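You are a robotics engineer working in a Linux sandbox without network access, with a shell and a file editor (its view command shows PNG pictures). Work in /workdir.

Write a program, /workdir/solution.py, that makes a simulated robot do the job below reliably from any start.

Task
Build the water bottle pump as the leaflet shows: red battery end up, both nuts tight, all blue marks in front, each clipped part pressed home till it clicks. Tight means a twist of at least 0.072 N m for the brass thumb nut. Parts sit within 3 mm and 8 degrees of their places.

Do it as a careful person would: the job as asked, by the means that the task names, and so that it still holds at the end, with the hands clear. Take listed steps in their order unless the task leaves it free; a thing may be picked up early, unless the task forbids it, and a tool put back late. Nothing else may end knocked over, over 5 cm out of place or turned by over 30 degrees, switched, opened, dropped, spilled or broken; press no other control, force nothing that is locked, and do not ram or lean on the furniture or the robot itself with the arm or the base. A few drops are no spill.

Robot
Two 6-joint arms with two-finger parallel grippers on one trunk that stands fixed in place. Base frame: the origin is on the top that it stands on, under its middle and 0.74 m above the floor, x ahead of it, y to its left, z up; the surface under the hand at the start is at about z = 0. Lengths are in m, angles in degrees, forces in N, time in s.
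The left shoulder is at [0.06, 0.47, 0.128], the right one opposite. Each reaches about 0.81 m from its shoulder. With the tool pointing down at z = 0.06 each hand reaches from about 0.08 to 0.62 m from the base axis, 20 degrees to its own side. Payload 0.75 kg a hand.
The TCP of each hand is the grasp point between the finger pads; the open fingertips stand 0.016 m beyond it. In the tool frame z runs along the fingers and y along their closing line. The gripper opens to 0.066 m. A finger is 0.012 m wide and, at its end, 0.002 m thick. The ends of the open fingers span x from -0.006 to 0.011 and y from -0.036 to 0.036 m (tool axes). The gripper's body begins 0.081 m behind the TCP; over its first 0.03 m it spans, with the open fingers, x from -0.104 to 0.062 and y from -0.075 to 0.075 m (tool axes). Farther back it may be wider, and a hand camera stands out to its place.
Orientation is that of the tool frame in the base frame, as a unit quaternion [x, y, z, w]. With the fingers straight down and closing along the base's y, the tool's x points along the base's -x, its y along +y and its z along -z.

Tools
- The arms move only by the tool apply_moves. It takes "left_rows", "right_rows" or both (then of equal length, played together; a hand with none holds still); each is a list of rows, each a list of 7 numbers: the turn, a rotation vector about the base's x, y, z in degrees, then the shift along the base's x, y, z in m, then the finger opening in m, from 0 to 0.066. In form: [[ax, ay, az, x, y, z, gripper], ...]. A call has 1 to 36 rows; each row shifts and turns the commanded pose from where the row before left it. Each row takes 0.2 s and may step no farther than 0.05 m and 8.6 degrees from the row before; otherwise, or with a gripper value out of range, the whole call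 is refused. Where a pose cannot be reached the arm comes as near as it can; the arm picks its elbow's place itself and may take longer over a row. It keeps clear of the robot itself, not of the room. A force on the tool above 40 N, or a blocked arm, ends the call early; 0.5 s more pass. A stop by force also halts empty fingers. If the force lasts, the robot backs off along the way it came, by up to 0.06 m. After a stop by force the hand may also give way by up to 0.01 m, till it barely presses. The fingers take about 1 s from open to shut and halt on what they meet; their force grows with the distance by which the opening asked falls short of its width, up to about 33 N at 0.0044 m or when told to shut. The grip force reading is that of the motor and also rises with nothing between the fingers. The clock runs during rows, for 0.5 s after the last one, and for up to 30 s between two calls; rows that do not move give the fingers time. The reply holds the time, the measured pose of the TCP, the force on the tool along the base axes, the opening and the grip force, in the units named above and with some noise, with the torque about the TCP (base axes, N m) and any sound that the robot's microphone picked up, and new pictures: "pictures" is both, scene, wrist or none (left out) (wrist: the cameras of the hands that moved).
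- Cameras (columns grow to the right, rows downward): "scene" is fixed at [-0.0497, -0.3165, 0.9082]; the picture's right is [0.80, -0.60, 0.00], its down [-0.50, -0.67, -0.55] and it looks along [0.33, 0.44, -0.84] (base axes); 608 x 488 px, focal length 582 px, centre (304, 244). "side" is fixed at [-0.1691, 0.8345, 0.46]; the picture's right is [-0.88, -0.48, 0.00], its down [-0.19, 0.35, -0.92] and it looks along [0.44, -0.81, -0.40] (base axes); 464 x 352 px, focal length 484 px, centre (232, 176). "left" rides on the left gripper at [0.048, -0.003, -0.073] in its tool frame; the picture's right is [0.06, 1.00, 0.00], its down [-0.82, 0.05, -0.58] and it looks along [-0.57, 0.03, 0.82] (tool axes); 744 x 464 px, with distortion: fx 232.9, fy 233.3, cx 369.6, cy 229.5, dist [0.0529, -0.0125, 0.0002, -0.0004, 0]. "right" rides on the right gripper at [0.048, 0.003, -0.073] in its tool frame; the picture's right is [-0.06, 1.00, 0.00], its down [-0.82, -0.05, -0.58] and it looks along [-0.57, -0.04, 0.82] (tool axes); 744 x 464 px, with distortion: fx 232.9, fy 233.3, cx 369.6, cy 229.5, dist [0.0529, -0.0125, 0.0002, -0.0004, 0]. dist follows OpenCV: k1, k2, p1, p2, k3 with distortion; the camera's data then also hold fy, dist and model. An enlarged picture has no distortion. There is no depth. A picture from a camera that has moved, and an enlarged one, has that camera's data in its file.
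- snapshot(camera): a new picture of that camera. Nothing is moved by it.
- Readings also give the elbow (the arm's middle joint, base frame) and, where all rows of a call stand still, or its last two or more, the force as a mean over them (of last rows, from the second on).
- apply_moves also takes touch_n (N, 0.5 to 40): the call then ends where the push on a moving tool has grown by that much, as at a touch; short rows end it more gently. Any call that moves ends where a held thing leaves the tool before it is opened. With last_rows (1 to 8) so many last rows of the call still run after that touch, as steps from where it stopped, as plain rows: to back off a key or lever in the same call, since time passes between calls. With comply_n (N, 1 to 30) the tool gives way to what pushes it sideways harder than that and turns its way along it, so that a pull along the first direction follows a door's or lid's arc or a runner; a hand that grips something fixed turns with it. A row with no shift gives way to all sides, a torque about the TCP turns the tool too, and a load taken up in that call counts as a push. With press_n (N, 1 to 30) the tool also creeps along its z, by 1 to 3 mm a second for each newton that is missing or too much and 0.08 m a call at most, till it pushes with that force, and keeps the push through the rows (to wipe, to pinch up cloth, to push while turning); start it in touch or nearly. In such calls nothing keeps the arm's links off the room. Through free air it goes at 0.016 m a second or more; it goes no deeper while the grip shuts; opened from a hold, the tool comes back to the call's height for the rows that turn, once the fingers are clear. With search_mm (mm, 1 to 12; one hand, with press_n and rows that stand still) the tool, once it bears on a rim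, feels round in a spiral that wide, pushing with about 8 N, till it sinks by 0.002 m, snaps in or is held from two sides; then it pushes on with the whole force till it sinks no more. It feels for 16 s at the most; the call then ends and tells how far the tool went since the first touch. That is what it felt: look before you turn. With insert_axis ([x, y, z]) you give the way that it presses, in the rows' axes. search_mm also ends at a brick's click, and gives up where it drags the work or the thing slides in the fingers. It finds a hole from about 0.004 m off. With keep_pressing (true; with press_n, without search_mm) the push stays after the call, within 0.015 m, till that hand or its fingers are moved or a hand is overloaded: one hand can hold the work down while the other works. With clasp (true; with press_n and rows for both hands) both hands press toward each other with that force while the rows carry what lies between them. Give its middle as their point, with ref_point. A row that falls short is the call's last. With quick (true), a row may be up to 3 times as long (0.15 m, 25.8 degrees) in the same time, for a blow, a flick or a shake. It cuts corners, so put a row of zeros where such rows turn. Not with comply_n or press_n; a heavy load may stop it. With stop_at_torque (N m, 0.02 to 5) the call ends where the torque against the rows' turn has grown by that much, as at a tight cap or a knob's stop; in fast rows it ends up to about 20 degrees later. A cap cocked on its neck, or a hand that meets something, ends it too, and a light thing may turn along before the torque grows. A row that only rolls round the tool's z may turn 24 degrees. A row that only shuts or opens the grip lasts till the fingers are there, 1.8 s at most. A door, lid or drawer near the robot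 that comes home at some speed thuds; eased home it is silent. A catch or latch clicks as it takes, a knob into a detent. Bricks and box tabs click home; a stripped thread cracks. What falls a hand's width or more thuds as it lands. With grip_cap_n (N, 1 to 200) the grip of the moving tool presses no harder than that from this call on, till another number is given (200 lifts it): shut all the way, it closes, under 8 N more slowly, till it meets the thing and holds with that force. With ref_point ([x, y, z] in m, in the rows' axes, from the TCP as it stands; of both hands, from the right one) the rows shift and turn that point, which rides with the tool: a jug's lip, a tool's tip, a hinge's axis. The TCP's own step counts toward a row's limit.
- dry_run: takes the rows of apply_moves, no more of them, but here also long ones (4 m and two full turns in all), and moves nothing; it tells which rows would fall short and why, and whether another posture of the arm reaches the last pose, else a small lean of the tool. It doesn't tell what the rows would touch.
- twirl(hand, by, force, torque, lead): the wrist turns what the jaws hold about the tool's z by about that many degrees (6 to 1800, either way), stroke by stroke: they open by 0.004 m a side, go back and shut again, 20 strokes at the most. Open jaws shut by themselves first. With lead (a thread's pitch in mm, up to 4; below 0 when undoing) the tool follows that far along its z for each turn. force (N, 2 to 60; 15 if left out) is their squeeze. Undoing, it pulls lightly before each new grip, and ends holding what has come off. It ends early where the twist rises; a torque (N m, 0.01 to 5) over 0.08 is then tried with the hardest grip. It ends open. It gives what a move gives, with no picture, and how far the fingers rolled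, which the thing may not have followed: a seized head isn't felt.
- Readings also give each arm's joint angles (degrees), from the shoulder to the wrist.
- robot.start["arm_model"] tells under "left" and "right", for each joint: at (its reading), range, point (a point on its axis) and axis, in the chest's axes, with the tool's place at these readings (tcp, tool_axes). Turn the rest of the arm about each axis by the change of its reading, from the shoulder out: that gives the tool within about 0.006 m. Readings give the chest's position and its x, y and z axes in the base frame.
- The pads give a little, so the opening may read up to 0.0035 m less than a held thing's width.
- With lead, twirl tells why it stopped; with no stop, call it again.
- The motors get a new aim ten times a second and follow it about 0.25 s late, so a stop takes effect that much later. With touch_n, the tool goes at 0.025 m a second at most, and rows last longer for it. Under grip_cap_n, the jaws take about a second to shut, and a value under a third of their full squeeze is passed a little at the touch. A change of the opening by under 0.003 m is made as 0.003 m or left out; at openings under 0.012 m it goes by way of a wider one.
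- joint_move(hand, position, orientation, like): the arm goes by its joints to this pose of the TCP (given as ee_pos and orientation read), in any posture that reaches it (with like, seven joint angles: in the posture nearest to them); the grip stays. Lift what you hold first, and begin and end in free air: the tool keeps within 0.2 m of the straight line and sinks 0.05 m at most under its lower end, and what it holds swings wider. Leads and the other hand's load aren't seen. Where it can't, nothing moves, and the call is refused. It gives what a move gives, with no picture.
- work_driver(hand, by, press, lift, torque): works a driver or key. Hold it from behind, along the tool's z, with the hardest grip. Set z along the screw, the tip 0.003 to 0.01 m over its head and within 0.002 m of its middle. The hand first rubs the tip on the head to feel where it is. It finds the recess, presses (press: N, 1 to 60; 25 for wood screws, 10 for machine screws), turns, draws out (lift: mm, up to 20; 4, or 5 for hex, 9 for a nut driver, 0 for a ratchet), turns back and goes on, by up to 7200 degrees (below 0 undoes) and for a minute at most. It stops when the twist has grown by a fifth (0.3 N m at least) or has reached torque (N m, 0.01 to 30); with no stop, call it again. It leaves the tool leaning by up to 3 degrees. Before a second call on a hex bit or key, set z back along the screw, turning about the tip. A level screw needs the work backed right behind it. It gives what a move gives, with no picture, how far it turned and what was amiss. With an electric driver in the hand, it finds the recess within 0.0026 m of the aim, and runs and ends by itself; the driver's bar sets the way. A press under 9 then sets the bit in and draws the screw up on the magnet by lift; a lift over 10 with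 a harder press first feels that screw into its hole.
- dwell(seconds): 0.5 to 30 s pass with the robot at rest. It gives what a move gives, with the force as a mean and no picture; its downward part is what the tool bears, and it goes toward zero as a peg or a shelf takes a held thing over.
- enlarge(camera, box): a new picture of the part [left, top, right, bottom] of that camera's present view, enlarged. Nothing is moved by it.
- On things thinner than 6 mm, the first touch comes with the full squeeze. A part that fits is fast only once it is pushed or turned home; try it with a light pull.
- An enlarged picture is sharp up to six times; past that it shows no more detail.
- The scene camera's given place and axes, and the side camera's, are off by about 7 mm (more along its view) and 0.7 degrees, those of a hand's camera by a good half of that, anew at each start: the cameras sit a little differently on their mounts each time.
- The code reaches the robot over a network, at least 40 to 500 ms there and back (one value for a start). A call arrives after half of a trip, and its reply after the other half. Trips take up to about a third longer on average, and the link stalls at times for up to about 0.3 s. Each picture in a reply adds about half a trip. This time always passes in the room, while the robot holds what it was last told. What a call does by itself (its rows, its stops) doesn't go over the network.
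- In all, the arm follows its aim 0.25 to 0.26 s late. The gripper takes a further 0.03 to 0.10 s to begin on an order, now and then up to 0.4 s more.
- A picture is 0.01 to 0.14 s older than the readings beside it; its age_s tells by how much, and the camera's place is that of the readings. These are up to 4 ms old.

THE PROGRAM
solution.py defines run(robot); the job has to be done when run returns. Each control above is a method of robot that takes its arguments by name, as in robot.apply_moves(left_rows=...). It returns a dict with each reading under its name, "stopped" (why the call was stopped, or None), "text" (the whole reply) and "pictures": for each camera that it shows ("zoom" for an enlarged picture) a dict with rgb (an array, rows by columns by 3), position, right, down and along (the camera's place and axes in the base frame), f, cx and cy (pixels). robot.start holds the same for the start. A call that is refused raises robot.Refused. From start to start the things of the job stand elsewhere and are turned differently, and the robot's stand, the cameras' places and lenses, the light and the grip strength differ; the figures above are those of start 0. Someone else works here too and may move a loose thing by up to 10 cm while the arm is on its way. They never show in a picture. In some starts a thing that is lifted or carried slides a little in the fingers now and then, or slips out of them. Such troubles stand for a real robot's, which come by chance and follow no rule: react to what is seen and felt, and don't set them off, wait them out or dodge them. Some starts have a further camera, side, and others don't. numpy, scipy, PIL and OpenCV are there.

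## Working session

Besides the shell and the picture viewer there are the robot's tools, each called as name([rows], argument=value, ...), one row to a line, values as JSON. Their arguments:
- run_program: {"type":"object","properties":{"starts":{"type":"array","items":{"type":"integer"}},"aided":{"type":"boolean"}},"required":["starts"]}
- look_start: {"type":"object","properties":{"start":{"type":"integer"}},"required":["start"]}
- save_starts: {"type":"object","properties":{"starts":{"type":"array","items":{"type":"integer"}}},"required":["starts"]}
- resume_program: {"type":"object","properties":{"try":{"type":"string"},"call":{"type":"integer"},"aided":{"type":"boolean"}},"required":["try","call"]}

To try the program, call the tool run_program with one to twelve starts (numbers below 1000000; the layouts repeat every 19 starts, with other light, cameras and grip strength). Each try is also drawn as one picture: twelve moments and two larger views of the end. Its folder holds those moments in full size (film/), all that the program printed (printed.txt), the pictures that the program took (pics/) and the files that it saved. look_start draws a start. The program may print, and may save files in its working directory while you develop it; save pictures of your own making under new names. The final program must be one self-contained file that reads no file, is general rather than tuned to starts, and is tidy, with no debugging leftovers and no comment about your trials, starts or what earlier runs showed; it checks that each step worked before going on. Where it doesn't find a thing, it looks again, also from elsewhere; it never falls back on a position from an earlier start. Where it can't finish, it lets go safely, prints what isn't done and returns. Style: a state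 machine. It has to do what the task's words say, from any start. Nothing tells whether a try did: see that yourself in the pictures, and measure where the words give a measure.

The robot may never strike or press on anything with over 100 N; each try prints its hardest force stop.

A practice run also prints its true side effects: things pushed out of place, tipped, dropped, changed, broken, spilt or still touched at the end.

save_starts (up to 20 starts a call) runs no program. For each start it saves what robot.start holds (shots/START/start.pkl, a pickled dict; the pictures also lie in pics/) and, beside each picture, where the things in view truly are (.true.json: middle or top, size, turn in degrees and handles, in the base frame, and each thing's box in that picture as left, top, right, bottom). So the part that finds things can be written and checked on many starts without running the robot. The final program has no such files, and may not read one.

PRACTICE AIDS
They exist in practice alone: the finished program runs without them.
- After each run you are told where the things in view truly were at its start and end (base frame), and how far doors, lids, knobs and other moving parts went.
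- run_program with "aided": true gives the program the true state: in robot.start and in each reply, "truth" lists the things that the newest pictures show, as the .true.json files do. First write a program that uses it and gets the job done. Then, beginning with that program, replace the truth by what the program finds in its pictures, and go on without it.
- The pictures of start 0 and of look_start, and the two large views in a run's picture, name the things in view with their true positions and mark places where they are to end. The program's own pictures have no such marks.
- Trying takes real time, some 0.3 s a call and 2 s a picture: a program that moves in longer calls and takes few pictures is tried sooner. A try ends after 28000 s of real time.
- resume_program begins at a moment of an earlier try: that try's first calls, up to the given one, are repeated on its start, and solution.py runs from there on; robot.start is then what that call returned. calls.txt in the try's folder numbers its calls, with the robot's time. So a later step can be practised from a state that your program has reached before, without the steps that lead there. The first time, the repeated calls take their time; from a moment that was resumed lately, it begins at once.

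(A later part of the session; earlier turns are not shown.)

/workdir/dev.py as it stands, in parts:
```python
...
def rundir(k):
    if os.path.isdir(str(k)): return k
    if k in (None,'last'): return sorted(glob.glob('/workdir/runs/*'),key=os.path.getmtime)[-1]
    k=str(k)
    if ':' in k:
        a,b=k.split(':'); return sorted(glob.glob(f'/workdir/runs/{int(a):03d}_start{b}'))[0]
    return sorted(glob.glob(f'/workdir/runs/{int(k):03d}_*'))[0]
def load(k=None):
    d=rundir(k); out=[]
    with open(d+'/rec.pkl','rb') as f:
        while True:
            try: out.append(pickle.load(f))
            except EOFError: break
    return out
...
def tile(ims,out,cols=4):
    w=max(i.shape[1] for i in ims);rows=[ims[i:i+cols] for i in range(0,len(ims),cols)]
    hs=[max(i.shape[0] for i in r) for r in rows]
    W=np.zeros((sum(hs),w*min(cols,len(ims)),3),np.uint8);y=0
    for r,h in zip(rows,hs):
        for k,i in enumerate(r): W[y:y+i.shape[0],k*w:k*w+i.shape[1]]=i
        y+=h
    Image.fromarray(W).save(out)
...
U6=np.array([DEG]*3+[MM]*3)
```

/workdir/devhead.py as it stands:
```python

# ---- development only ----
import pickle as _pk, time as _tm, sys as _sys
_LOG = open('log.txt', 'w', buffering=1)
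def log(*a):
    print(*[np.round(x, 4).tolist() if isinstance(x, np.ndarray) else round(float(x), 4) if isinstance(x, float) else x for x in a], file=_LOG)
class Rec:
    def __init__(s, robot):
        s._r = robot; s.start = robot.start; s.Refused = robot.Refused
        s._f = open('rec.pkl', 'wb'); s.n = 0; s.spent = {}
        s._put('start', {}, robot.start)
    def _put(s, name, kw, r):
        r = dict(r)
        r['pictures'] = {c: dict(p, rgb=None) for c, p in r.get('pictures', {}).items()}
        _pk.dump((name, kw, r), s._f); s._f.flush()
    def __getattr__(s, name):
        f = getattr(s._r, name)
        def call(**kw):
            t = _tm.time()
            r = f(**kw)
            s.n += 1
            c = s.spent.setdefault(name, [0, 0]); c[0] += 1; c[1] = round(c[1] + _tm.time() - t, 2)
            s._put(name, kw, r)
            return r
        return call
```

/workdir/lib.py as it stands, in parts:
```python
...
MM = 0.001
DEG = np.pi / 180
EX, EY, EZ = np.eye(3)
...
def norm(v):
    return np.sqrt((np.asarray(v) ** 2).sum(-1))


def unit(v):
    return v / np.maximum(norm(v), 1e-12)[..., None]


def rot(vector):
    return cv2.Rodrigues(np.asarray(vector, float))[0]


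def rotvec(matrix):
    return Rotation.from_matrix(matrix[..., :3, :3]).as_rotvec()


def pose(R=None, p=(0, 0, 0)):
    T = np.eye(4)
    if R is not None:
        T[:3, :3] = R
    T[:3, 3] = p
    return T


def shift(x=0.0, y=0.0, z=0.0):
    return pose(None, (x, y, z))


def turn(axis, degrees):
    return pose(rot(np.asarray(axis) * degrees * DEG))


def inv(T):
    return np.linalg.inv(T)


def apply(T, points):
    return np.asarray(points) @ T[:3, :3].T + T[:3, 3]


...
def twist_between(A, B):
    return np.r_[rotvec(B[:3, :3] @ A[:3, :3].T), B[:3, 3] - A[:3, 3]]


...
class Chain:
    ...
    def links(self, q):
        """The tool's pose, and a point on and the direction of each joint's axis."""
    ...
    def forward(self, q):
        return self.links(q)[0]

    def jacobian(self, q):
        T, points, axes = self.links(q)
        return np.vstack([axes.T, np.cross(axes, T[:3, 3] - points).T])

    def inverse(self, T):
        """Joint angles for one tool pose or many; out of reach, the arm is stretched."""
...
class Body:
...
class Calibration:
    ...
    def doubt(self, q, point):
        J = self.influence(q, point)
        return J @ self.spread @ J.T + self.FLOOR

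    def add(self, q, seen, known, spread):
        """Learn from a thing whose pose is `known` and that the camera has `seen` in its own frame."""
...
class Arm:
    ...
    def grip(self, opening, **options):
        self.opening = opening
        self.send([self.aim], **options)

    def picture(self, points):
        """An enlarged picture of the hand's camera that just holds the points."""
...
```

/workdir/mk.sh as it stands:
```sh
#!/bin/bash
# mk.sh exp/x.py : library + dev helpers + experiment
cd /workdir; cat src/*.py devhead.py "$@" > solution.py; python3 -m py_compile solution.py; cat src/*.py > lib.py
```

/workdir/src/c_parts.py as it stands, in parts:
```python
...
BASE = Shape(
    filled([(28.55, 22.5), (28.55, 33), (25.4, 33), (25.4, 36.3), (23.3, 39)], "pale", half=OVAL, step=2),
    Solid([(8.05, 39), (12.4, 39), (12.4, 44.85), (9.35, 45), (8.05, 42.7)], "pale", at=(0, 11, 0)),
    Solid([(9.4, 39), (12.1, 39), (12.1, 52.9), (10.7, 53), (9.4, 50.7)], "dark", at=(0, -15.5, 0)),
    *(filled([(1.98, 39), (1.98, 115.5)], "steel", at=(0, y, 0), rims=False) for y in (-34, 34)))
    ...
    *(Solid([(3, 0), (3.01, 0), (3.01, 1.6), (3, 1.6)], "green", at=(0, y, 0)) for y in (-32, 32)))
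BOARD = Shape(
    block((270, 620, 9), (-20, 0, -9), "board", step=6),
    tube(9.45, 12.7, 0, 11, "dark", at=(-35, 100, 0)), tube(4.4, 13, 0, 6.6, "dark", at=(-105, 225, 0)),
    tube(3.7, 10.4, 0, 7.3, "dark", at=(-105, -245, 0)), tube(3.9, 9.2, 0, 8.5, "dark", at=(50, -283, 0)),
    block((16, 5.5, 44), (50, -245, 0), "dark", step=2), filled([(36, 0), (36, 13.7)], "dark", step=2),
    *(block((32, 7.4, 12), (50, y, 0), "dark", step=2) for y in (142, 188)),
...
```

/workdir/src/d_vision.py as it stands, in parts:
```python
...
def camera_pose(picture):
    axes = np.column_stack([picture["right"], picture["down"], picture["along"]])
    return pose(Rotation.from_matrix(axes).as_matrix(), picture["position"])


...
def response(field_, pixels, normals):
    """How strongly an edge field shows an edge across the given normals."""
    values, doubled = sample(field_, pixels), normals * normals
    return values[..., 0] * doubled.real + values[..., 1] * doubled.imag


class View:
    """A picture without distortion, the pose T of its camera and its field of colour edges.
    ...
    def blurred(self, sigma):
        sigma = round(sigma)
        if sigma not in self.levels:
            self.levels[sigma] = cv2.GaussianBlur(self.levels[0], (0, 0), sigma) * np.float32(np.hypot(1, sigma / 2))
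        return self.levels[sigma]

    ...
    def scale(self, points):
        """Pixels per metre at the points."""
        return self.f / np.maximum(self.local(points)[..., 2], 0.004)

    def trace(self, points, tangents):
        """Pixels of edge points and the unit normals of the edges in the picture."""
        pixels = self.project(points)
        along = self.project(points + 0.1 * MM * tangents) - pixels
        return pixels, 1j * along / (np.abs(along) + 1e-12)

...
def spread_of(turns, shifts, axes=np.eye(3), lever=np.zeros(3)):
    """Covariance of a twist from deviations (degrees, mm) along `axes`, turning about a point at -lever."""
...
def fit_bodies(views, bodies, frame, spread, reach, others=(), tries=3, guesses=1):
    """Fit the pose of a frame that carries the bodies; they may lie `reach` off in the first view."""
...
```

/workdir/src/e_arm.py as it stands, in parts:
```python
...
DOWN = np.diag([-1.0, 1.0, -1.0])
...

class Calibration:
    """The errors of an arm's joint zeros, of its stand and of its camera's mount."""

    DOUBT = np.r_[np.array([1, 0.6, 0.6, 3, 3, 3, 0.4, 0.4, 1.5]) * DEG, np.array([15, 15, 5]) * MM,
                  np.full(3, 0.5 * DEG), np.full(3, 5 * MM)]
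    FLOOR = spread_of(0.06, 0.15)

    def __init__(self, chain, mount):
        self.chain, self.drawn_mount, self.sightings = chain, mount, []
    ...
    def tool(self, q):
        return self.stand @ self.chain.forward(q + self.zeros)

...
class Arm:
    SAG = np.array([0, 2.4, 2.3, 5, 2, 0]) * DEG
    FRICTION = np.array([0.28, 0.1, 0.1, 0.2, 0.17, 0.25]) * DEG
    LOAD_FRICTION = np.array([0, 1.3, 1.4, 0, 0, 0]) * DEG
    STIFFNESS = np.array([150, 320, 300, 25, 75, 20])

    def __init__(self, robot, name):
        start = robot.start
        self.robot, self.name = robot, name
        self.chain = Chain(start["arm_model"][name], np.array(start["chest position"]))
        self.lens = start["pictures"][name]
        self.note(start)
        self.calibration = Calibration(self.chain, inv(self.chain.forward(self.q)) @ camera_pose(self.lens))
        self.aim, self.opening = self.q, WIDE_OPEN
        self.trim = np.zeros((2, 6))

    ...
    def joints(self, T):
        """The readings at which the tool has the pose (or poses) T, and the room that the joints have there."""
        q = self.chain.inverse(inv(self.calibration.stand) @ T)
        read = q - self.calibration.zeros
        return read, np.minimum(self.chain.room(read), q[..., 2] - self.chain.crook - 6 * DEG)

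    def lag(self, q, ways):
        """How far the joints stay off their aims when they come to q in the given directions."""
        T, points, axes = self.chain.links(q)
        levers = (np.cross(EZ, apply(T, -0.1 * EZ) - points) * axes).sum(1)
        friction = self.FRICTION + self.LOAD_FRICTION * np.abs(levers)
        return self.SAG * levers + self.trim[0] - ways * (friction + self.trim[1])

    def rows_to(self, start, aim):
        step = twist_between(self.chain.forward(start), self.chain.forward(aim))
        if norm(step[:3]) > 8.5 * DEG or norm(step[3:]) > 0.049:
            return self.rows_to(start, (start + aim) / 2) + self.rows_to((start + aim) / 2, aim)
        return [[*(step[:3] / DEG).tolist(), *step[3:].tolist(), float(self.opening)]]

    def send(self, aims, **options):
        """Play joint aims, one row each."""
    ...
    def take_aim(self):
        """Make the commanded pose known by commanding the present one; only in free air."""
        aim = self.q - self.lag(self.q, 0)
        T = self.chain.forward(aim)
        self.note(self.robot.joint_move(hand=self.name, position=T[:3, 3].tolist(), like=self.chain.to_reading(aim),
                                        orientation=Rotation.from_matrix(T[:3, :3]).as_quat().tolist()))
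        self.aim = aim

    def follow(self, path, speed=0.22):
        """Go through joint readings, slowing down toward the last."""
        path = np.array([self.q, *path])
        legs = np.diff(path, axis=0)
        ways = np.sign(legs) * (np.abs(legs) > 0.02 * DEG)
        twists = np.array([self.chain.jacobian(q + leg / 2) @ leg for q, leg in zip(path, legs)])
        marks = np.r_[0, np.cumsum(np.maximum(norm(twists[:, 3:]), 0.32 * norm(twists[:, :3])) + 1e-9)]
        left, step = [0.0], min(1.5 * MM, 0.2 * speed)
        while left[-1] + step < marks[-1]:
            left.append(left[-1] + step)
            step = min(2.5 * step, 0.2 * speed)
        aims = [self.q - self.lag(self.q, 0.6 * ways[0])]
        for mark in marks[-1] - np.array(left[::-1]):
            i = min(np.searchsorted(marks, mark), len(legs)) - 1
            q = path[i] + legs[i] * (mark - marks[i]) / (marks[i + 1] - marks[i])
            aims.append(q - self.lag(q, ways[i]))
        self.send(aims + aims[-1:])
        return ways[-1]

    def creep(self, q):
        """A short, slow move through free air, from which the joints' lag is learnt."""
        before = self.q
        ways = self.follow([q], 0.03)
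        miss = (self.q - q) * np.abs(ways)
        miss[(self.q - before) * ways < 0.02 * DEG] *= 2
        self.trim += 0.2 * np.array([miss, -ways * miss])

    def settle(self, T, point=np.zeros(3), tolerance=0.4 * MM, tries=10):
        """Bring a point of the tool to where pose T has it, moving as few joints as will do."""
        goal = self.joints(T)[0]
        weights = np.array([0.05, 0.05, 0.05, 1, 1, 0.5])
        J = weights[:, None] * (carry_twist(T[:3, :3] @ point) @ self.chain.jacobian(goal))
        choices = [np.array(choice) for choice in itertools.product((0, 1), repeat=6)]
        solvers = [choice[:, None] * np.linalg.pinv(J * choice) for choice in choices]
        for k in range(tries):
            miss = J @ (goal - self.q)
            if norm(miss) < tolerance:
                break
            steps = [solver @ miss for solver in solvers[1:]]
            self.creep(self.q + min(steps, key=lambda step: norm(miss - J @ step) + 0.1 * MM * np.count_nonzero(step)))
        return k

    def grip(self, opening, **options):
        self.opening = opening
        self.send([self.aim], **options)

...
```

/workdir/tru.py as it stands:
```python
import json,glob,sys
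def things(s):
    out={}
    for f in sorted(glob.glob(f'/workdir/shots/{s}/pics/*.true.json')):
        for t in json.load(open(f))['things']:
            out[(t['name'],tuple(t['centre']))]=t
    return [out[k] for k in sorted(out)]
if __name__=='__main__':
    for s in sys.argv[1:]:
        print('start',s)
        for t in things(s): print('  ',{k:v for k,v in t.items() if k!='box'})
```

```bash
cd /workdir
python3 - <<'E'
s=open('src/e_arm.py').read()
a=s.index('    def lag(');b=s.index('    def rows_to')
s=s[:a]+'''    def play(self, q):
        """The middle and the half width of the band in which the joints may rest beside their aims."""
        T, points, axes = self.chain.links(q)
        levers = (np.cross(EZ, apply(T, -0.1 * EZ) - points) * axes).sum(1)
        return self.SAG * levers + self.trim, self.FRICTION + self.LOAD_FRICTION * np.abs(levers)

    def aim_for(self, q, ways=0):
        sag, friction = self.play(q)
        return q - sag + ways * friction

'''+s[b:]
s=s.replace("aim = self.q - self.lag(self.q, 0)","aim = self.aim_for(self.q)")
s=s.replace("self.trim = np.zeros((2, 6))","self.trim, self.lessons = np.zeros(6), 0")
a=s.index('    def follow(');b=s.index('    def grip')
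s=s[:a]+'''    def follow(self, path, speed=0.22):
        """Go through joint readings, slowing down toward the last."""
        self.trim, self.lessons = np.zeros(6), 0
        path = np.array([self.q, *path])
        legs = np.diff(path, axis=0)
        twists = np.array([self.chain.jacobian(q + leg / 2) @ leg for q, leg in zip(path, legs)])
        marks = np.r_[0, np.cumsum(np.maximum(norm(twists[:, 3:]), 0.32 * norm(twists[:, :3])) + 1e-9)]
        aims = []
        for mark in paced(marks[-1], speed):
            i = min(np.searchsorted(marks, mark), len(legs)) - 1
            q = path[i] + legs[i] * (mark - marks[i]) / (marks[i + 1] - marks[i])
            aims.append(self.aim_for(q, np.sign(legs[i])))
        self.send(aims + aims[-1:])

    def slide(self, move, speed=0.08, first=np.zeros(3), free=True):
        """Shift the tool by `first` at once and by `move` in a straight line; its aim does not turn."""
        T, aim, q, aims = self.chain.forward(self.aim), self.aim, self.q, []
        start = self.T[:3, 3] + first
        for mark in [*paced(norm(move), speed), norm(move)]:
            sag, friction = self.play(q)
            J, steer = self.chain.jacobian(q + self.calibration.zeros)[3:], inv(self.chain.jacobian(aim))[:, 3:]
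            wanted, across = start + mark * unit(move) - self.calibration.tool(q)[:3, 3], unit(J[:, 0])
            lead = np.zeros(3)
            if abs(wanted @ across) < 0.25 * MM:
                wanted -= across * (wanted @ across)
                lead = across * (q - sag - aim)[0] / (steer[0] @ across)
            for _ in range(200):
                miss = wanted - J @ (np.clip(q, aim + steer @ lead + sag - friction, aim + steer @ lead + sag + friction) - q)
                if norm(miss) < 0.15 * MM:
                    break
                lead += 0.5 * miss
            T = shift(*lead) @ T
            aim = self.chain.inverse(T)
            q = np.clip(q, aim + sag - friction, aim + sag + friction)
            aims.append(aim)
        self.send(aims)
        if free:
            self.lessons += 1
            self.trim += (self.q - q) / min(self.lessons + 0.3, 3)

    def approach(self, point, goal, way, stops):
        """Bring a point of the tool toward its goal along a line, correcting it at each distance in `stops`."""
        for left in stops:
            miss = goal - left * way - apply(self.T, point)
            self.slide(way * (miss @ way), first=miss - way * (miss @ way))

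'''+s[b:]
s=s.replace('''class Calibration:''','''def paced(length, speed):
    """Marks along a way, one for each row, that close up toward its end."""
    left, step = [0.0], min(3 * MM, 0.2 * speed)
    while left[-1] + 1.7 * step < length or left[-1] + 0.2 * speed < length:
        left.append(left[-1] + step)
        step = min(2.5 * step, 0.2 * speed)
    return length - np.array(left[::-1])


class Calibration:''')
open('src/e_arm.py','w').write(s)
E
cat > exp/settle.py <<'E'
def run(robot):
    robot=Rec(robot); rng=np.random.default_rng(0)
    L,R=Arm(robot,'left'),Arm(robot,'right')
    R.take_aim();L.take_aim()
    R.follow([R.joints(pose(DOWN,[.35,-.45,.22]))[0]])
    for A,P in ((L,(.345,.06,.15)),(R,(.36,-.42,.03))):
      E=[]
      for i in range(12):
        T=pose(rot(EZ*rng.uniform(-1.6,1.6))@DOWN,P+rng.uniform(-.04,.04,3)*[0,1,0])
        A.follow([A.joints(shift(z=.04)@T)[0]]);e=[]
        B=rot(EZ*A.q[0])
        for left in (22,16,12,8,4,0):
            A.approach(np.zeros(3),T[:3,3],-EZ,[left*MM]);e.append(((A.T[:3,3]-T[:3,3])/MM-left*EZ)@B)
        E.append(e)
        if i<4: log(*np.round(e,1))
        A.slide(.04*EZ);A.follow([A.joints(shift(0,.06,.05)@T)[0]])
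      log('mean',*np.mean(E,0).round(2));log('std',*np.std(E,0).round(2))
    log(robot.spent)
E
./mk.sh exp/settle.py
```

```text
(no output)
```

run_program(starts=[2,3])

```text
start 2: the program ran to its end; ended at 299 s after 219 calls; force stops 0; side effects: none; picture: runs/010_start2/film.png
truly, at the start (base frame, m): red valve middle [0.284, 0.089, 0.017], turned -16.0 degrees; blue battery middle [0.296, 0.21, 0.042], turned -46.0 degrees; white spacer middle [0.31, 0.25, 0.043], turned -90.0 degrees; white spacer middle [0.31, 0.31, 0.043], turned -90.0 degrees; green circuit board middle [0.395, 0.25, 0.027], turned -90.0 degrees; blue lamp ring middle [0.352, -0.177, 0.013], turned 150.0 degrees; pump head middle [0.253, 0.183, 0.02], turned 93.0 degrees; pump motor middle [0.231, 0.431, 0.012], turned -140.0 degrees; brass thumb nut middle [0.24, -0.015, 0.014], turned -90.0 degrees; brass thumb nut middle [0.238, -0.114, 0.014], turned -102.0 degrees; black pump shell middle [0.447, -0.019, 0.038], turned -28.0 degrees; grey pump lid middle [0.32, -0.05, 0.022], turned -90.0 degrees; silver key middle [0.167, -0.127, 0.008], turned 61.0 degrees; steel spout middle [0.469, -0.115, 0.011], turned 142.0 degrees; pump base middle [0.345, 0.085, 0.067], turned -90.0 degrees; pump parts board middle [0.325, 0.085, 0.026], turned -90.0 degrees
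truly, at the end (base frame, m): red valve middle [0.284, 0.089, 0.017], turned -16.0 degrees; blue battery middle [0.296, 0.21, 0.042], turned -46.0 degrees; white spacer middle [0.31, 0.25, 0.043], turned -90.0 degrees; white spacer middle [0.31, 0.31, 0.043], turned -90.0 degrees; green circuit board middle [0.395, 0.25, 0.027], turned -90.0 degrees; blue lamp ring middle [0.352, -0.177, 0.013], turned 150.0 degrees; pump head middle [0.253, 0.183, 0.02], turned 93.0 degrees; pump motor middle [0.231, 0.431, 0.012], turned -140.0 degrees; brass thumb nut middle [0.24, -0.015, 0.014], turned -90.0 degrees; brass thumb nut middle [0.238, -0.114, 0.014], turned -102.0 degrees; black pump shell middle [0.447, -0.019, 0.038], turned -28.0 degrees; grey pump lid middle [0.32, -0.05, 0.022], turned -90.0 degrees; silver key middle [0.167, -0.127, 0.008], turned 61.0 degrees; steel spout middle [0.469, -0.115, 0.011], turned 142.0 degrees; pump base middle [0.345, 0.085, 0.067], turned -90.0 degrees; pump parts board middle [0.325, 0.085, 0.026], turned -90.0 degrees

start 3: the program ran to its end; ended at 296 s after 219 calls; force stops 0; side effects: none; picture: runs/010_start3/film.png
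truly, at the start (base frame, m): red valve middle [0.394, 0.338, 0.017], turned -26.0 degrees; blue battery middle [0.328, 0.196, 0.042], turned 158.0 degrees; white spacer middle [0.31, 0.25, 0.043], turned -90.0 degrees; white spacer middle [0.31, 0.31, 0.043], turned -90.0 degrees; green circuit board middle [0.395, 0.25, 0.027], turned -90.0 degrees; blue lamp ring middle [0.146, -0.161, 0.004], turned 96.0 degrees; pump head middle [0.355, 0.365, 0.02], turned 75.0 degrees; pump motor middle [0.262, 0.137, 0.021], turned -40.0 degrees; brass thumb nut middle [0.24, -0.015, 0.014], turned -90.0 degrees; brass thumb nut middle [0.24, -0.07, 0.014], turned -90.0 degrees; black pump shell middle [0.415, -0.016, 0.038], turned 169.0 degrees; grey pump lid middle [0.304, -0.076, 0.022], turned 100.0 degrees; silver key middle [0.215, -0.138, 0.017], turned 42.0 degrees; steel spout middle [0.401, -0.114, 0.016], turned 142.0 degrees; green staff t-shirt middle [0.588, 0.398, 0.048], its own corners (two of the hem, then the upper outer ends) [[0.682, 0.406, 0.008], [0.578, 0.378, 0.006], [0.668, 0.527, 0.016], [0.657, 0.338, 0.005]], the middle of its top edge [0.477, 0.43, 0.008], 12% lying open; tea towel middle [0.291, 0.532, 0.02], its own corners [[0.404, 0.457, 0.029], [0.404, 0.606, 0.005], [0.19, 0.606, 0.005], [0.182, 0.461, 0.024]], 25% lying open
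truly, at the end (base frame, m): red valve middle [0.394, 0.338, 0.017], turned -26.0 degrees; blue battery middle [0.328, 0.196, 0.042], turned 158.0 degrees; white spacer middle [0.31, 0.25, 0.043], turned -90.0 degrees; white spacer middle [0.31, 0.31, 0.043], turned -90.0 degrees; green circuit board middle [0.395, 0.25, 0.027], turned -90.0 degrees; blue lamp ring middle [0.146, -0.161, 0.004], turned 96.0 degrees; pump head middle [0.355, 0.365, 0.02], turned 75.0 degrees; pump motor middle [0.262, 0.137, 0.021], turned -40.0 degrees; brass thumb nut middle [0.24, -0.015, 0.014], turned -90.0 degrees; brass thumb nut middle [0.24, -0.07, 0.014], turned -90.0 degrees; black pump shell middle [0.415, -0.016, 0.038], turned 169.0 degrees; grey pump lid middle [0.304, -0.076, 0.022], turned 100.0 degrees; silver key middle [0.215, -0.138, 0.017], turned 42.0 degrees; steel spout middle [0.401, -0.114, 0.016], turned 142.0 degrees; pump base middle [0.345, 0.085, 0.067], turned -90.0 degrees; pump parts board middle [0.325, 0.085, 0.026], turned -90.0 degrees
```

```bash
cd /workdir && cat runs/010*/log.txt
```

```text
[0.5, -0.2, 0.2] [-0.1, -0.3, 0.2] [-0.4, -0.4, -0.4] [0.0, -0.3, -0.4] [-0.4, -0.4, 0.2] [0.4, -0.4, 1.0]
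[0.3, 0.4, 0.3] [0.4, 0.6, 0.3] [0.0, 0.5, -0.1] [0.6, 0.2, 0.7] [-0.0, 0.3, -0.4] [-0.2, 0.2, -0.2]
[-0.4, 1.5, 0.7] [0.4, 1.1, 0.8] [-0.3, 1.1, 0.2] [0.5, 0.2, 0.5] [0.0, 0.2, 0.1] [0.5, 0.5, 0.8]
[0.5, 0.0, 2.3] [0.2, -0.0, 1.1] [-0.1, -0.1, 0.4] [-0.3, 0.1, -0.8] [0.1, -0.1, 0.9] [-0.0, -0.1, -0.1]
mean [-0.01, 0.26, -1.43] [0.01, 0.26, -0.11] [-0.03, 0.18, -0.17] [0.1, 0.13, 0.18] [0.16, 0.05, 0.66] [0.14, -0.01, 0.39]
std [0.37, 0.57, 1.98] [0.27, 0.53, 0.75] [0.38, 0.51, 0.95] [0.33, 0.33, 0.77] [0.31, 0.32, 0.68] [0.23, 0.32, 0.55]
[1.7, -0.2, 0.7] [-0.1, -0.4, 0.0] [0.3, -0.4, -0.1] [-0.3, -0.1, 0.1] [0.3, -0.3, 0.6] [0.1, -0.5, -0.1]
[1.5, -0.1, 1.1] [0.3, -0.2, 0.6] [0.1, -0.2, 0.2] [-0.1, -0.1, -0.5] [0.1, -0.3, 0.7] [0.3, -0.2, -0.2]
[0.8, 0.4, 0.1] [1.1, 0.3, 0.7] [0.6, -0.0, 0.4] [0.3, 0.2, 0.8] [0.3, -0.1, 0.6] [1.0, 0.1, 0.4]
[2.4, 0.7, 1.6] [-0.1, 0.6, -0.2] [0.1, 0.2, 0.2] [0.0, 0.1, 0.5] [-0.0, -0.5, 0.3] [-0.2, -0.6, -0.1]
mean [1.71, 0.1, 1.07] [0.46, 0.09, 0.5] [0.23, -0.14, 0.3] [0.16, -0.1, 0.24] [0.01, -0.22, 0.11] [0.15, -0.19, 0.17]
std [0.41, 0.52, 0.4] [0.41, 0.5, 0.39] [0.24, 0.38, 0.4] [0.38, 0.32, 0.32] [0.29, 0.27, 0.49] [0.4, 0.24, 0.28]
{'joint_move': [2, 0.98], 'apply_moves': [217, 186.17]}
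[0.4, -1.7, -0.1] [0.3, -1.7, -0.1] [0.1, -0.5, -1.1] [-0.4, 0.0, 0.4] [0.6, -0.1, 0.7] [-0.6, -0.6, 0.4]
[0.7, -1.3, -1.1] [0.4, -1.0, -0.9] [0.1, -1.0, 0.6] [0.1, 0.2, 0.3] [0.7, -0.0, 1.5] [-0.3, 0.1, 0.5]
[1.1, -0.3, 0.1] [-0.1, 0.3, -0.1] [0.1, 0.5, 0.0] [-0.3, 0.3, 0.0] [0.7, 0.5, 1.0] [0.4, 0.4, 1.8]
[0.8, -0.7, 1.0] [0.8, -0.7, 0.2] [0.2, -0.7, 1.1] [0.8, -0.5, 2.4] [-0.4, -0.5, -1.5] [0.3, -0.4, 0.5]
mean [1.24, -0.01, 1.01] [0.47, 0.09, -0.15] [0.11, 0.27, -0.45] [-0.1, 0.36, 0.22] [0.12, 0.27, 0.13] [-0.05, 0.12, 0.28]
std [0.85, 1.04, 1.49] [0.42, 1.01, 0.92] [0.47, 0.67, 0.89] [0.57, 0.36, 0.83] [0.51, 0.37, 0.95] [0.34, 0.33, 1.06]
[1.0, 0.8, 1.7] [-0.1, -0.0, 0.7] [0.4, 0.0, 0.6] [0.9, -0.3, 0.4] [-0.1, -0.4, -0.6] [-0.4, -0.1, -1.1]
[0.5, -0.3, 0.8] [1.2, -0.2, -0.2] [1.0, -0.3, 0.6] [-0.0, -0.1, 0.2] [-0.9, -0.2, 1.1] [0.1, -0.3, 0.6]
[0.3, 0.0, 0.9] [0.5, -0.2, 0.5] [0.4, -0.3, 1.2] [0.9, 0.1, 0.7] [0.8, -0.1, -0.6] [-0.5, -0.1, 0.1]
[0.5, -0.2, 1.1] [0.8, -0.1, -0.3] [0.6, -0.3, -0.2] [0.1, -0.2, 0.1] [-0.9, -0.1, 0.5] [0.2, -0.2, -0.7]
mean [0.51, 0.57, 0.96] [0.59, 0.2, -0.06] [0.27, 0.18, 0.07] [0.19, 0.07, 0.27] [0.02, -0.09, 0.31] [0.08, -0.06, 0.18]
std [0.66, 0.7, 0.41] [0.61, 0.51, 0.67] [0.43, 0.5, 0.57] [0.55, 0.38, 0.34] [0.78, 0.31, 0.62] [0.47, 0.38, 0.77]
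{'joint_move': [2, 0.99], 'apply_moves': [217, 186.6]}
```

```bash
cd /workdir && sed -i 's/FRICTION = np.array(\[0.28,/FRICTION = np.array([0.31,/' src/e_arm.py && cat >> src/d_vision.py <<'E'


def board_guesses(view):
    """Fits of the board to a picture that shows the table, the best first."""
    rim = BOARD.solids[0].rim(2)[:2, ::3]
    points, tangents = apply(BOARD.solids[0].at, rim[0]), rim[1]
    places = np.stack(np.meshgrid(np.arange(0.15, 0.56, 0.01), np.arange(-0.3, 0.31, 0.01), BOARD_TOP), -1)
    edges, peaks = view.blurred(5 * MM * view.scale(places.mean((0, 1, 2)))), []
    for yaw in range(-30, 31, 2):
        T = turn(EZ, yaw)
        scores = response(edges, *view.trace(apply(T, points) + places, apply(T, tangents))).mean(-1).astype(np.float32)
        tops = scores == cv2.dilate(scores, np.ones((5, 5)))
        peaks += [(score, shift(*place[0]) @ T) for score, place in zip(scores[tops], places[tops])]
    fits = [fit_bodies([view], [Body(BOARD, T), Body(BASE, T)], T, spread_of([0.7, 0.7, 2], 15), 0.015, tries=4, guesses=20)
            for _, T in sorted(peaks, key=lambda peak: -peak[0])[:4]]
    return sorted(fits, key=lambda fit: -fit.score)
E
./mk.sh; cat > t8.py <<'E'
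from dev import *
from tru import things
import time
for s in range(20):
    S=pickle.load(open(f'shots/{s}/start.pkl','rb'));b=[t['centre'] for t in things(s) if t['name']=='pump parts board'][0];o=''
    for c in ('scene','side'):
        if c in S['pictures']:
            t=time.time();p=S['pictures'][c];F=board_guesses(View(p,camera_pose(p)))
            o+=f" {c} {twist_between(shift(b[0]+.02,b[1],.009),F[0].T)/U6} {F[0].score:.2f} {time.time()-t:.1f}"
    print(s,o)
E
sed -i 's/^BOARD = Shape(/BOARD_TOP = 9 * MM\nBOARD = Shape(/' src/c_parts.py; ./mk.sh; python3 t8.py
```

```text
0  scene [ -0.4    0.    -0.05   6.67   0.5  -18.21] 0.42 0.8 side [-0.02 -0.31 -0.3  -7.05  5.49 12.82] 0.32 0.7
1  scene [  0.85   0.4    0.12 -13.53  10.91   3.16] 0.55 0.7 side [ -0.11   0.54  -0.21 -10.22   7.39   3.56] 0.45 0.7
2  scene [-0.02  0.07 -0.41  1.92  1.09 -0.23] 0.58 0.7 side [ 0.19 -0.35 -0.04 16.25  0.77 -3.31] 0.37 0.8Traceback (most recent call last):
  File "/workdir/t8.py", line 5, in <module>
    S=pickle.load(open(f'shots/{s}/start.pkl','rb'));b=[t['centre'] for t in things(s) if t['name']=='pump parts board'][0];o=''
                                                       ~~~~~~~~~~~~~~~~~~~~~~~~~~~~~~~~~~~~~~~~~~~~~~~~~~~~~~~~~~~~~~~~~^^^
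IndexError: list index out of range
```

```bash
cd /workdir && cat >> dev.py <<'E'
def trueframe(s): return shift(.345,.035 if int(s)%19 in(4,6,9,12,17,18) else .085,.009)
E
sed -i "s/b=\[t\['centre'\].*\[0\];o=/o=/; s/shift(b\[0\]+.02,b\[1\],.009)/trueframe(s)/" t8.py; python3 t8.py
```

```text
0  scene [ -0.4    0.    -0.05   6.67   0.5  -18.21] 0.42 0.8 side [-0.02 -0.31 -0.3  -7.05  5.49 12.82] 0.32 0.8
1  scene [  0.85   0.4    0.12 -13.53  10.91   3.16] 0.55 0.8 side [ -0.11   0.54  -0.21 -10.22   7.39   3.56] 0.45 0.8
2  scene [-0.02  0.07 -0.41  1.92  1.09 -0.23] 0.58 0.8 side [ 0.19 -0.35 -0.04 16.25  0.77 -3.31] 0.37 0.8
3  scene [-0.11  0.73 -0.05 -8.46 -0.82 -3.1 ] 0.58 0.8 side [ -0.04  -0.21  -0.06 -12.63  -4.42  -1.28] 0.32 0.8
4  scene [ 0.32 -0.85 -0.28  7.82  1.82  3.84] 0.56 0.8 side [ 0.11  0.39 -0.34 -3.64 -6.84 -3.78] 0.52 0.9
5  scene [ -0.75  -0.11   0.21 -11.68  -3.58   3.79] 0.60 0.9 side [ 0.2   0.6  -0.24 -3.03  2.65  0.83] 0.50 0.8
6  scene [ 0.02 -0.48 -0.68 -5.87 -9.6  -2.49] 0.55 0.8 side [ 0.49 -0.5  -0.18 28.63  6.31  4.93] 0.38 0.9
7  scene [ -0.08  -0.06   0.88   4.16 -14.15  -1.93] 0.51 0.8 side [-0.15  0.27 -0.04  2.77  0.19 -2.64] 0.46 0.8
8  scene [ -0.33   0.35   0.89 -18.46  -6.27  -8.02] 0.49 0.8 side [-0.17 -0.1   0.56 12.38 -2.76  0.53] 0.45 0.9
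9  scene [-0.2   0.54 -0.1  -8.13 -7.21  2.49] 0.63 0.9 side [ -0.24   0.56  -0.26  -5.42 -11.76  -6.06] 0.49 0.8
10  scene [-0.07 -0.14  0.64 21.06  1.05 -2.3 ] 0.53 0.8 side [-0.24  0.03 -0.04  3.25 -0.21 -3.03] 0.46 0.9
11  scene [  0.02  -0.16   0.47  -4.55  -6.47 -15.14] 0.50 0.8 side [ 0.07 -0.07  0.24 -3.71  5.38  3.29] 0.46 0.9
12  scene [ 0.47 -0.02  0.2  12.16 11.04 -2.1 ] 0.31 0.7 side [-0.03  0.1   0.33 -6.13  2.26  0.07] 0.35 0.9
13  scene [ 0.03  0.4   0.36 -8.98  5.65  3.16] 0.51 0.9 side [ 0.15  0.16 -0.07  0.26 -7.05 -8.43] 0.46 0.9
14  scene [-0.19  0.5  -0.47 -9.91 -9.94 -0.91] 0.49 0.7 side [-0.19  0.15  0.36 -2.1  -1.78  3.33] 0.50 0.7
15  scene [-0.61  0.04 -0.41 -3.73 -8.82 17.31] 0.54 0.7 side [-1.01 -0.77 -0.99 11.99 10.62 -6.86] 0.27 0.8
16  scene [ 0.24 -0.24  0.28 -0.49  4.01 17.39] 0.59 0.7 side [-0.35  0.18  0.47 -1.46 10.71  2.36] 0.47 0.8
17  scene [ 0.48 -0.19 -0.43 -2.82  2.82 -6.31] 0.49 0.7 side [-0.21  0.05 -0.    4.71 11.27 -4.47] 0.43 0.7
18  scene [  0.6    0.57   0.27 -12.73  18.28   0.84] 0.53 0.6 side [-0.08  0.13 -0.43  0.61 -7.28  5.73] 0.43 0.8
19  scene [-0.06  0.25  0.25  1.77  1.63 -2.1 ] 0.47 0.7 side [-0.13  0.09 -0.21  6.98  1.29 -8.86] 0.49 0.7
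```

```bash
cd /workdir && cat > exp/grip.py <<'E'
GAZE = unit(np.array([0, -0.46, 1]))
def viewpoint(arm,R,target,distance):
    return pose(R,target-R@apply(arm.calibration.mount,distance*GAZE))
def ball(c,r): return c+r*unit(np.array([p for p in itertools.product((-1,0,1),repeat=3) if any(p)],float))
pts=np.array([[x,y,z] for x in(-.104,0,.062) for y in(-.075,0,.075) for z in(-.081,-.15)]+[[0,y,z] for y in(-.04,0,.04) for z in(.016,-.04)])
def safe(T):
    P=apply(T,pts)
    return P[:,2].min()>0.16 and (P[:,0]-0.53*P[:,2]).max()<0.47
def calibrate(arm,F,n=14):
    rng=np.random.default_rng(1);cal=arm.calibration;B=apply(F,[0,0,.06]);K=F@shift(z=.045)
    for k in range(n):
        C=[]
        for i in range(400):
            R=rot(np.r_[rng.normal(size=2)*.45,0])@rot(EZ*rng.uniform(-3.14,3.14))@DOWN
            T=viewpoint(arm,R,B,rng.uniform(.2,.36) if k>1 else .3);q,room=arm.joints(T)
            if room>.08 and safe(T):
                gain=np.linalg.slogdet(cal.doubt(q,K[:3,3])@inv(cal.FLOOR))[1]
                C.append((gain-.8*np.abs(q-arm.q).max(),i,q))
        q=next(q for _,_,q in sorted(C,reverse=True) if all(safe(cal.tool(arm.q+(q-arm.q)*t)) for t in np.linspace(1,.1,10)))
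        arm.follow([q]);S=cal.doubt(arm.q,K[:3,3]);reach=2.5*np.sqrt(np.trace(S[3:,3:])/2)
        p=arm.picture(ball(B,.07+reach));v=View(p,arm.camera)
        f=fit_bodies([v],[Body(BASE,F),Body(BOARD,F)],K,4*S+spread_of(1,3),reach+.003,tries=8 if k<3 else 3,guesses=40 if k<3 else 5)
        log(arm.name,k,round(reach/MM,1),f.score,f.count,(twist_between(K,f.T)/([DEG]*3+[MM]*3)).round(2),(np.sqrt(np.diag(f.spread))/([DEG]*3+[MM]*3)).round(2))
        if f.score>.45: cal.add(arm.q,inv(v.T)@f.T,K,f.spread)
    U=np.r_[[DEG]*9,[MM]*3,[DEG]*3,[MM]*3];log((cal.errors/U).round(2));log((np.sqrt(np.diag(cal.spread))/U).round(2))
def run(robot):
    robot=Rec(robot);p=robot.start['pictures']['scene']
    T=board_guesses(View(p,camera_pose(p)))[0].T
    F=pose(rot(EZ*rotvec(T)[2]),[*T[:2,3],BOARD_TOP])
    L,R=Arm(robot,'left'),Arm(robot,'right')
    R.take_aim();L.take_aim()
    home=lambda A:A.follow([A.joints(pose(DOWN,[.3,.45 if A is L else -.45,.24]))[0]])
    home(R);calibrate(L,F);home(L);calibrate(R,F);home(R)
    out=[]
    def shot(A,B,c,r,tag):
        p=A.picture(ball(apply(B.T,c),r));out.append((tag,p,A.camera,B.T,B.width,B.calibration.mount))
    P=np.array([.28,.14,.25])
    for d,c,r in ((.5,[0,0,-.09],.16),(.24,[0,0,-.03],.065)):
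        L.follow([L.joints(pose(DOWN,P))[0]])
        Rr=rot(EX*70*DEG)@rot(EZ*np.pi/2)@DOWN
        q,room=R.joints(viewpoint(R,Rr,P-c,d));log(q/DEG,room)
        if room<0: continue
        R.follow([q])
        for a in (-180,-135,-90,-45,0,45,90):
            L.follow([L.joints(pose(rot(EZ*a*DEG)@DOWN,P))[0]]);L.grip(.066)
            L.picture(ball(L.T[:3,3],.05));shot(R,L,c,r,(d,a,66))
            if d<.3 and a in(-90,0,90):
                for g in (.016,0):
                    L.grip(g);shot(R,L,c,r,(d,a,g*1000));shot(R,L,[0,0,.003],.02,(0,a,g*1000))
                L.grip(.066)
    for g in (.066,.04,.016,0):
        L.grip(g);shot(L,L,[0,0,0],.07,('own',g));shot(L,L,[0,0,.01],.012+g/2,('tip',g))
    _pk.dump(out,open('out.pkl','wb'));log(robot.spent)
E
./mk.sh exp/grip.py
```

```text
(no output)
```

run_program(starts=[5])

```text
start 5: the program ran to its end; ended at 187 s after 154 calls; force stops 0; side effects: none; picture: runs/011_start5/film.png
truly, at the start (base frame, m): red valve middle [0.363, 0.371, 0.017], turned -19.0 degrees; blue battery middle [0.292, 0.212, 0.042], turned -64.0 degrees; white spacer middle [0.31, 0.25, 0.043], turned -90.0 degrees; white spacer middle [0.31, 0.31, 0.043], turned -90.0 degrees; green circuit board middle [0.395, 0.25, 0.027], turned -90.0 degrees; blue lamp ring middle [0.284, -0.13, 0.013], turned 31.0 degrees; pump head middle [0.246, 0.022, 0.02], turned -10.0 degrees; pump motor middle [0.284, 0.126, 0.021], turned -13.0 degrees; brass thumb nut middle [0.248, -0.044, 0.014], turned 90.0 degrees; brass thumb nut middle [0.233, -0.11, 0.014], turned 2.0 degrees; black pump shell middle [0.404, -0.034, 0.038], turned 83.0 degrees; grey pump lid middle [0.32, -0.05, 0.022], turned -90.0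 degrees; silver key middle [0.309, -0.234, 0.007], turned -78.0 degrees; steel spout middle [0.434, -0.143, 0.015], turned 120.0 degrees; pump base middle [0.345, 0.085, 0.067], turned -90.0 degrees; pump parts board middle [0.325, 0.085, 0.026], turned -90.0 degrees
truly, at the end (base frame, m): red valve middle [0.363, 0.371, 0.017], turned -19.0 degrees; blue battery middle [0.292, 0.212, 0.042], turned -64.0 degrees; white spacer middle [0.31, 0.25, 0.043], turned -90.0 degrees; white spacer middle [0.31, 0.31, 0.043], turned -90.0 degrees; green circuit board middle [0.395, 0.25, 0.027], turned -90.0 degrees; blue lamp ring middle [0.284, -0.13, 0.013], turned 31.0 degrees; pump head middle [0.246, 0.022, 0.02], turned -10.0 degrees; pump motor middle [0.284, 0.126, 0.021], turned -13.0 degrees; brass thumb nut middle [0.248, -0.044, 0.014], turned 90.0 degrees; brass thumb nut middle [0.233, -0.11, 0.014], turned 2.0 degrees; black pump shell middle [0.404, -0.034, 0.038], turned 83.0 degrees; grey pump lid middle [0.32, -0.05, 0.022], turned -90.0 degrees; silver key middle [0.309, -0.234, 0.007], turned -78.0 degrees; steel spout middle [0.434, -0.143, 0.015], turned 120.0 degrees; pump base middle [0.345, 0.085, 0.067], turned -90.0 degrees; pump parts board middle [0.325, 0.085, 0.026], turned -90.0 degrees
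```

```bash
cd /workdir && cat runs/011*/log.txt
```

```text
left 0 76.5 0.4349 682 [-1.29, 0.42, -0.14, 5.45, -19.19, 13.55] [0.14, 0.13, 0.07, 0.07, 0.14, 0.36]
left 1 75.9 0.3566 690 [-5.02, 2.5, 0.96, 16.94, -19.91, 10.28] [0.05, 0.1, 0.04, 0.1, 0.17, 0.32]
left 2 71.3 0.3729 646 [-0.04, -1.69, 0.6, 8.39, -15.88, 8.4] [0.15, 0.15, 0.06, 0.11, 0.15, 0.39]
left 3 67.9 0.4016 638 [0.08, 1.11, -0.19, 2.78, -12.58, 11.37] [0.12, 0.14, 0.09, 0.07, 0.12, 0.32]
left 4 68.6 0.4162 688 [-1.11, 0.32, -0.0, 1.71, -14.37, 5.24] [0.1, 0.17, 0.08, 0.08, 0.09, 0.31]
left 5 67.8 0.4155 672 [-1.29, 0.47, -0.12, 4.88, -13.86, 10.06] [0.1, 0.16, 0.08, 0.07, 0.1, 0.29]
left 6 68.2 0.4175 684 [-0.83, 0.33, 0.01, 2.81, -14.49, 4.31] [0.1, 0.17, 0.08, 0.08, 0.09, 0.31]
left 7 67.8 0.4745 680 [-0.86, 0.79, -0.53, -0.09, -13.12, -2.66] [0.08, 0.17, 0.07, 0.09, 0.09, 0.28]
left 8 26.8 0.4697 585 [-0.52, -2.01, 1.35, 13.99, 8.5, 18.04] [0.09, 0.07, 0.08, 0.13, 0.41, 0.27]
left 9 12.1 0.7339 663 [0.14, 1.51, -0.05, 4.32, 0.45, 2.78] [0.08, 0.07, 0.06, 0.08, 0.04, 0.25]
left 10 2.1 0.7471 691 [-0.57, -0.88, 0.14, -1.2, 0.95, -2.69] [0.08, 0.08, 0.11, 0.22, 0.14, 0.28]
left 11 1.5 0.6938 606 [0.41, 0.46, 0.09, -1.71, 2.19, -1.85] [0.05, 0.06, 0.04, 0.13, 0.16, 0.21]
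left 12 1.3 0.7211 641 [-0.88, 1.26, -0.53, 1.1, -0.16, 1.72] [0.07, 0.07, 0.08, 0.13, 0.05, 0.23]
left 13 1.2 0.7026 618 [-0.8, 0.38, 0.16, -1.47, -0.15, 0.67] [0.16, 0.05, 0.06, 0.03, 0.19, 0.29]
[-0.23, 0.31, 0.36, 3.33, 1.32, -1.1, -0.29, -0.38, -0.63, -7.28, -7.16, -3.12, 0.14, -0.19, -0.04, 0.2, 6.78, 3.28]
[0.83, 0.12, 0.06, 0.02, 0.04, 0.51, 0.13, 0.09, 0.84, 0.81, 0.61, 0.62, 0.06, 0.06, 0.49, 0.36, 0.55, 0.36]
right 0 80.6 0.4443 691 [3.83, 3.27, -3.55, -5.34, 10.88, -0.93] [0.18, 0.17, 0.08, 0.12, 0.39, 0.74]
right 1 80.6 0.4186 692 [2.6, 2.88, -3.64, -6.08, 7.4, -4.77] [0.15, 0.15, 0.09, 0.11, 0.35, 0.71]
right 2 75.1 0.3999 690 [-3.99, 5.56, -4.43, -5.09, -2.23, 10.17] [0.16, 0.14, 0.12, 0.07, 0.26, 0.57]
right 3 74.2 0.2576 686 [4.11, 5.58, -10.34, 5.03, -5.64, 29.16] [0.16, 0.15, 0.14, 0.14, 0.38, 0.58]
right 4 78.8 0.2607 685 [-4.46, 0.81, -6.35, -4.92, 2.99, 12.96] [0.18, 0.2, 0.12, 0.09, 0.46, 0.8]
right 5 73.9 0.2608 692 [-4.32, 0.16, -5.46, -3.67, -1.36, 8.0] [0.18, 0.18, 0.16, 0.1, 0.3, 0.66]
right 6 84.9 0.2708 683 [0.69, 2.21, -0.58, 2.47, 7.61, 17.22] [0.12, 0.16, 0.1, 0.29, 0.78, 0.74]
right 7 80.8 0.2822 668 [-2.9, -1.21, -5.6, -2.89, -0.72, 13.18] [0.15, 0.2, 0.15, 0.2, 0.54, 0.8]
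right 8 73.5 0.3257 686 [-3.25, 1.91, -5.46, -1.98, -6.43, 5.59] [0.14, 0.15, 0.13, 0.08, 0.23, 0.51]
right 9 74.4 0.2947 688 [-0.13, 1.2, -1.57, -1.77, -2.55, 3.95] [0.16, 0.17, 0.13, 0.1, 0.34, 0.7]
right 10 77.5 0.2949 691 [0.01, 2.32, -1.18, -0.72, 0.04, 8.06] [0.17, 0.18, 0.11, 0.14, 0.45, 0.85]
right 11 72.0 0.2549 690 [-4.37, 0.66, -5.52, -5.63, -2.25, 1.64] [0.16, 0.22, 0.16, 0.11, 0.2, 0.59]
right 12 77.2 0.3258 711 [2.12, 4.04, -9.55, -12.15, -6.89, 5.63] [0.16, 0.25, 0.19, 0.23, 0.18, 0.61]
right 13 77.3 0.3541 715 [1.19, -0.64, -1.08, -4.38, -4.18, -8.19] [0.17, 0.24, 0.13, 0.26, 0.19, 0.69]
[0.0, 0.0, 0.0, 0.0, 0.0, 0.0, 0.0, 0.0, 0.0, 0.0, 0.0, 0.0, 0.0, 0.0, 0.0, 0.0, 0.0, 0.0]
[1.0, 0.6, 0.6, 3.0, 3.0, 3.0, 0.4, 0.4, 1.5, 15.0, 15.0, 5.0, 0.5, 0.5, 0.5, 5.0, 5.0, 5.0]
[3.6427, -24.4626, 97.8422, 69.8126, 92.328, -73.1515] 0.5877
[50.8638, -1.9899, 96.1293, 64.0594, 41.2659, -72.6427] 0.5457
{'joint_move': [2, 1.48], 'apply_moves': [76, 111.65], 'enlarge': [76, 39.73]}
```

```bash
cd /workdir && cat > t8.py <<'E'
from dev import *
O=pickle.load(open(rundir(11)+'/out.pkl','rb'))
g=lambda im:(255*(im/255.)**.55).astype(np.uint8)
print([(i,o[0],o[1]['rgb'].shape) for i,o in enumerate(O)])
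tile([g(o[1]['rgb']) for o in O if o[0][0] in(.5,.24) and o[0][2]==66 and o[0][1]!=45],'v/a.png',4)
E
python3 t8.py
```

```text
[(0, (0.5, -180, 66), (462, 744, 3)), (1, (0.5, -135, 66), (462, 744, 3)), (2, (0.5, -90, 66), (462, 744, 3)), (3, (0.5, -45, 66), (462, 744, 3)), (4, (0.5, 0, 66), (462, 744, 3)), (5, (0.5, 45, 66), (462, 744, 3)), (6, (0.5, 90, 66), (462, 744, 3)), (7, (0.24, -180, 66), (462, 744, 3)), (8, (0.24, -135, 66), (462, 744, 3)), (9, (0.24, -90, 66), (462, 744, 3)), (10, (0.24, -90, 16.0), (462, 744, 3)), (11, (0, -90, 16.0), (462, 744, 3)), (12, (0.24, -90, 0), (462, 744, 3)), (13, (0, -90, 0), (462, 744, 3)), (14, (0.24, -45, 66), (462, 744, 3)), (15, (0.24, 0, 66), (462, 744, 3)), (16, (0.24, 0, 16.0), (462, 744, 3)), (17, (0, 0, 16.0), (462, 744, 3)), (18, (0.24, 0, 0), (462, 744, 3)), (19, (0, 0, 0), (462, 744, 3)), (20, (0.24, 45, 66), (462, 744, 3)), (21, (0.24, 90, 66), (462, 744, 3)), (22, (0.24, 90, 16.0), (462, 744, 3)), (23, (0, 90, 16.0), (462, 744, 3)), (24, (0.24, 90, 0), (462, 744, 3)), (25, (0, 90, 0), (462, 744, 3)), (26, ('own', 0.066), (462, 744, 3)), (27, ('tip', 0.066), (462, 744, 3)), (28, ('own', 0.04), (462, 744, 3)), (29, ('tip', 0.04), (462, 744, 3)), (30, ('own', 0.016), (462, 744, 3)), (31, ('tip', 0.016), (462, 744, 3)), (32, ('own', 0), (462, 744, 3)), (33, ('tip', 0), (462, 744, 3))]
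```

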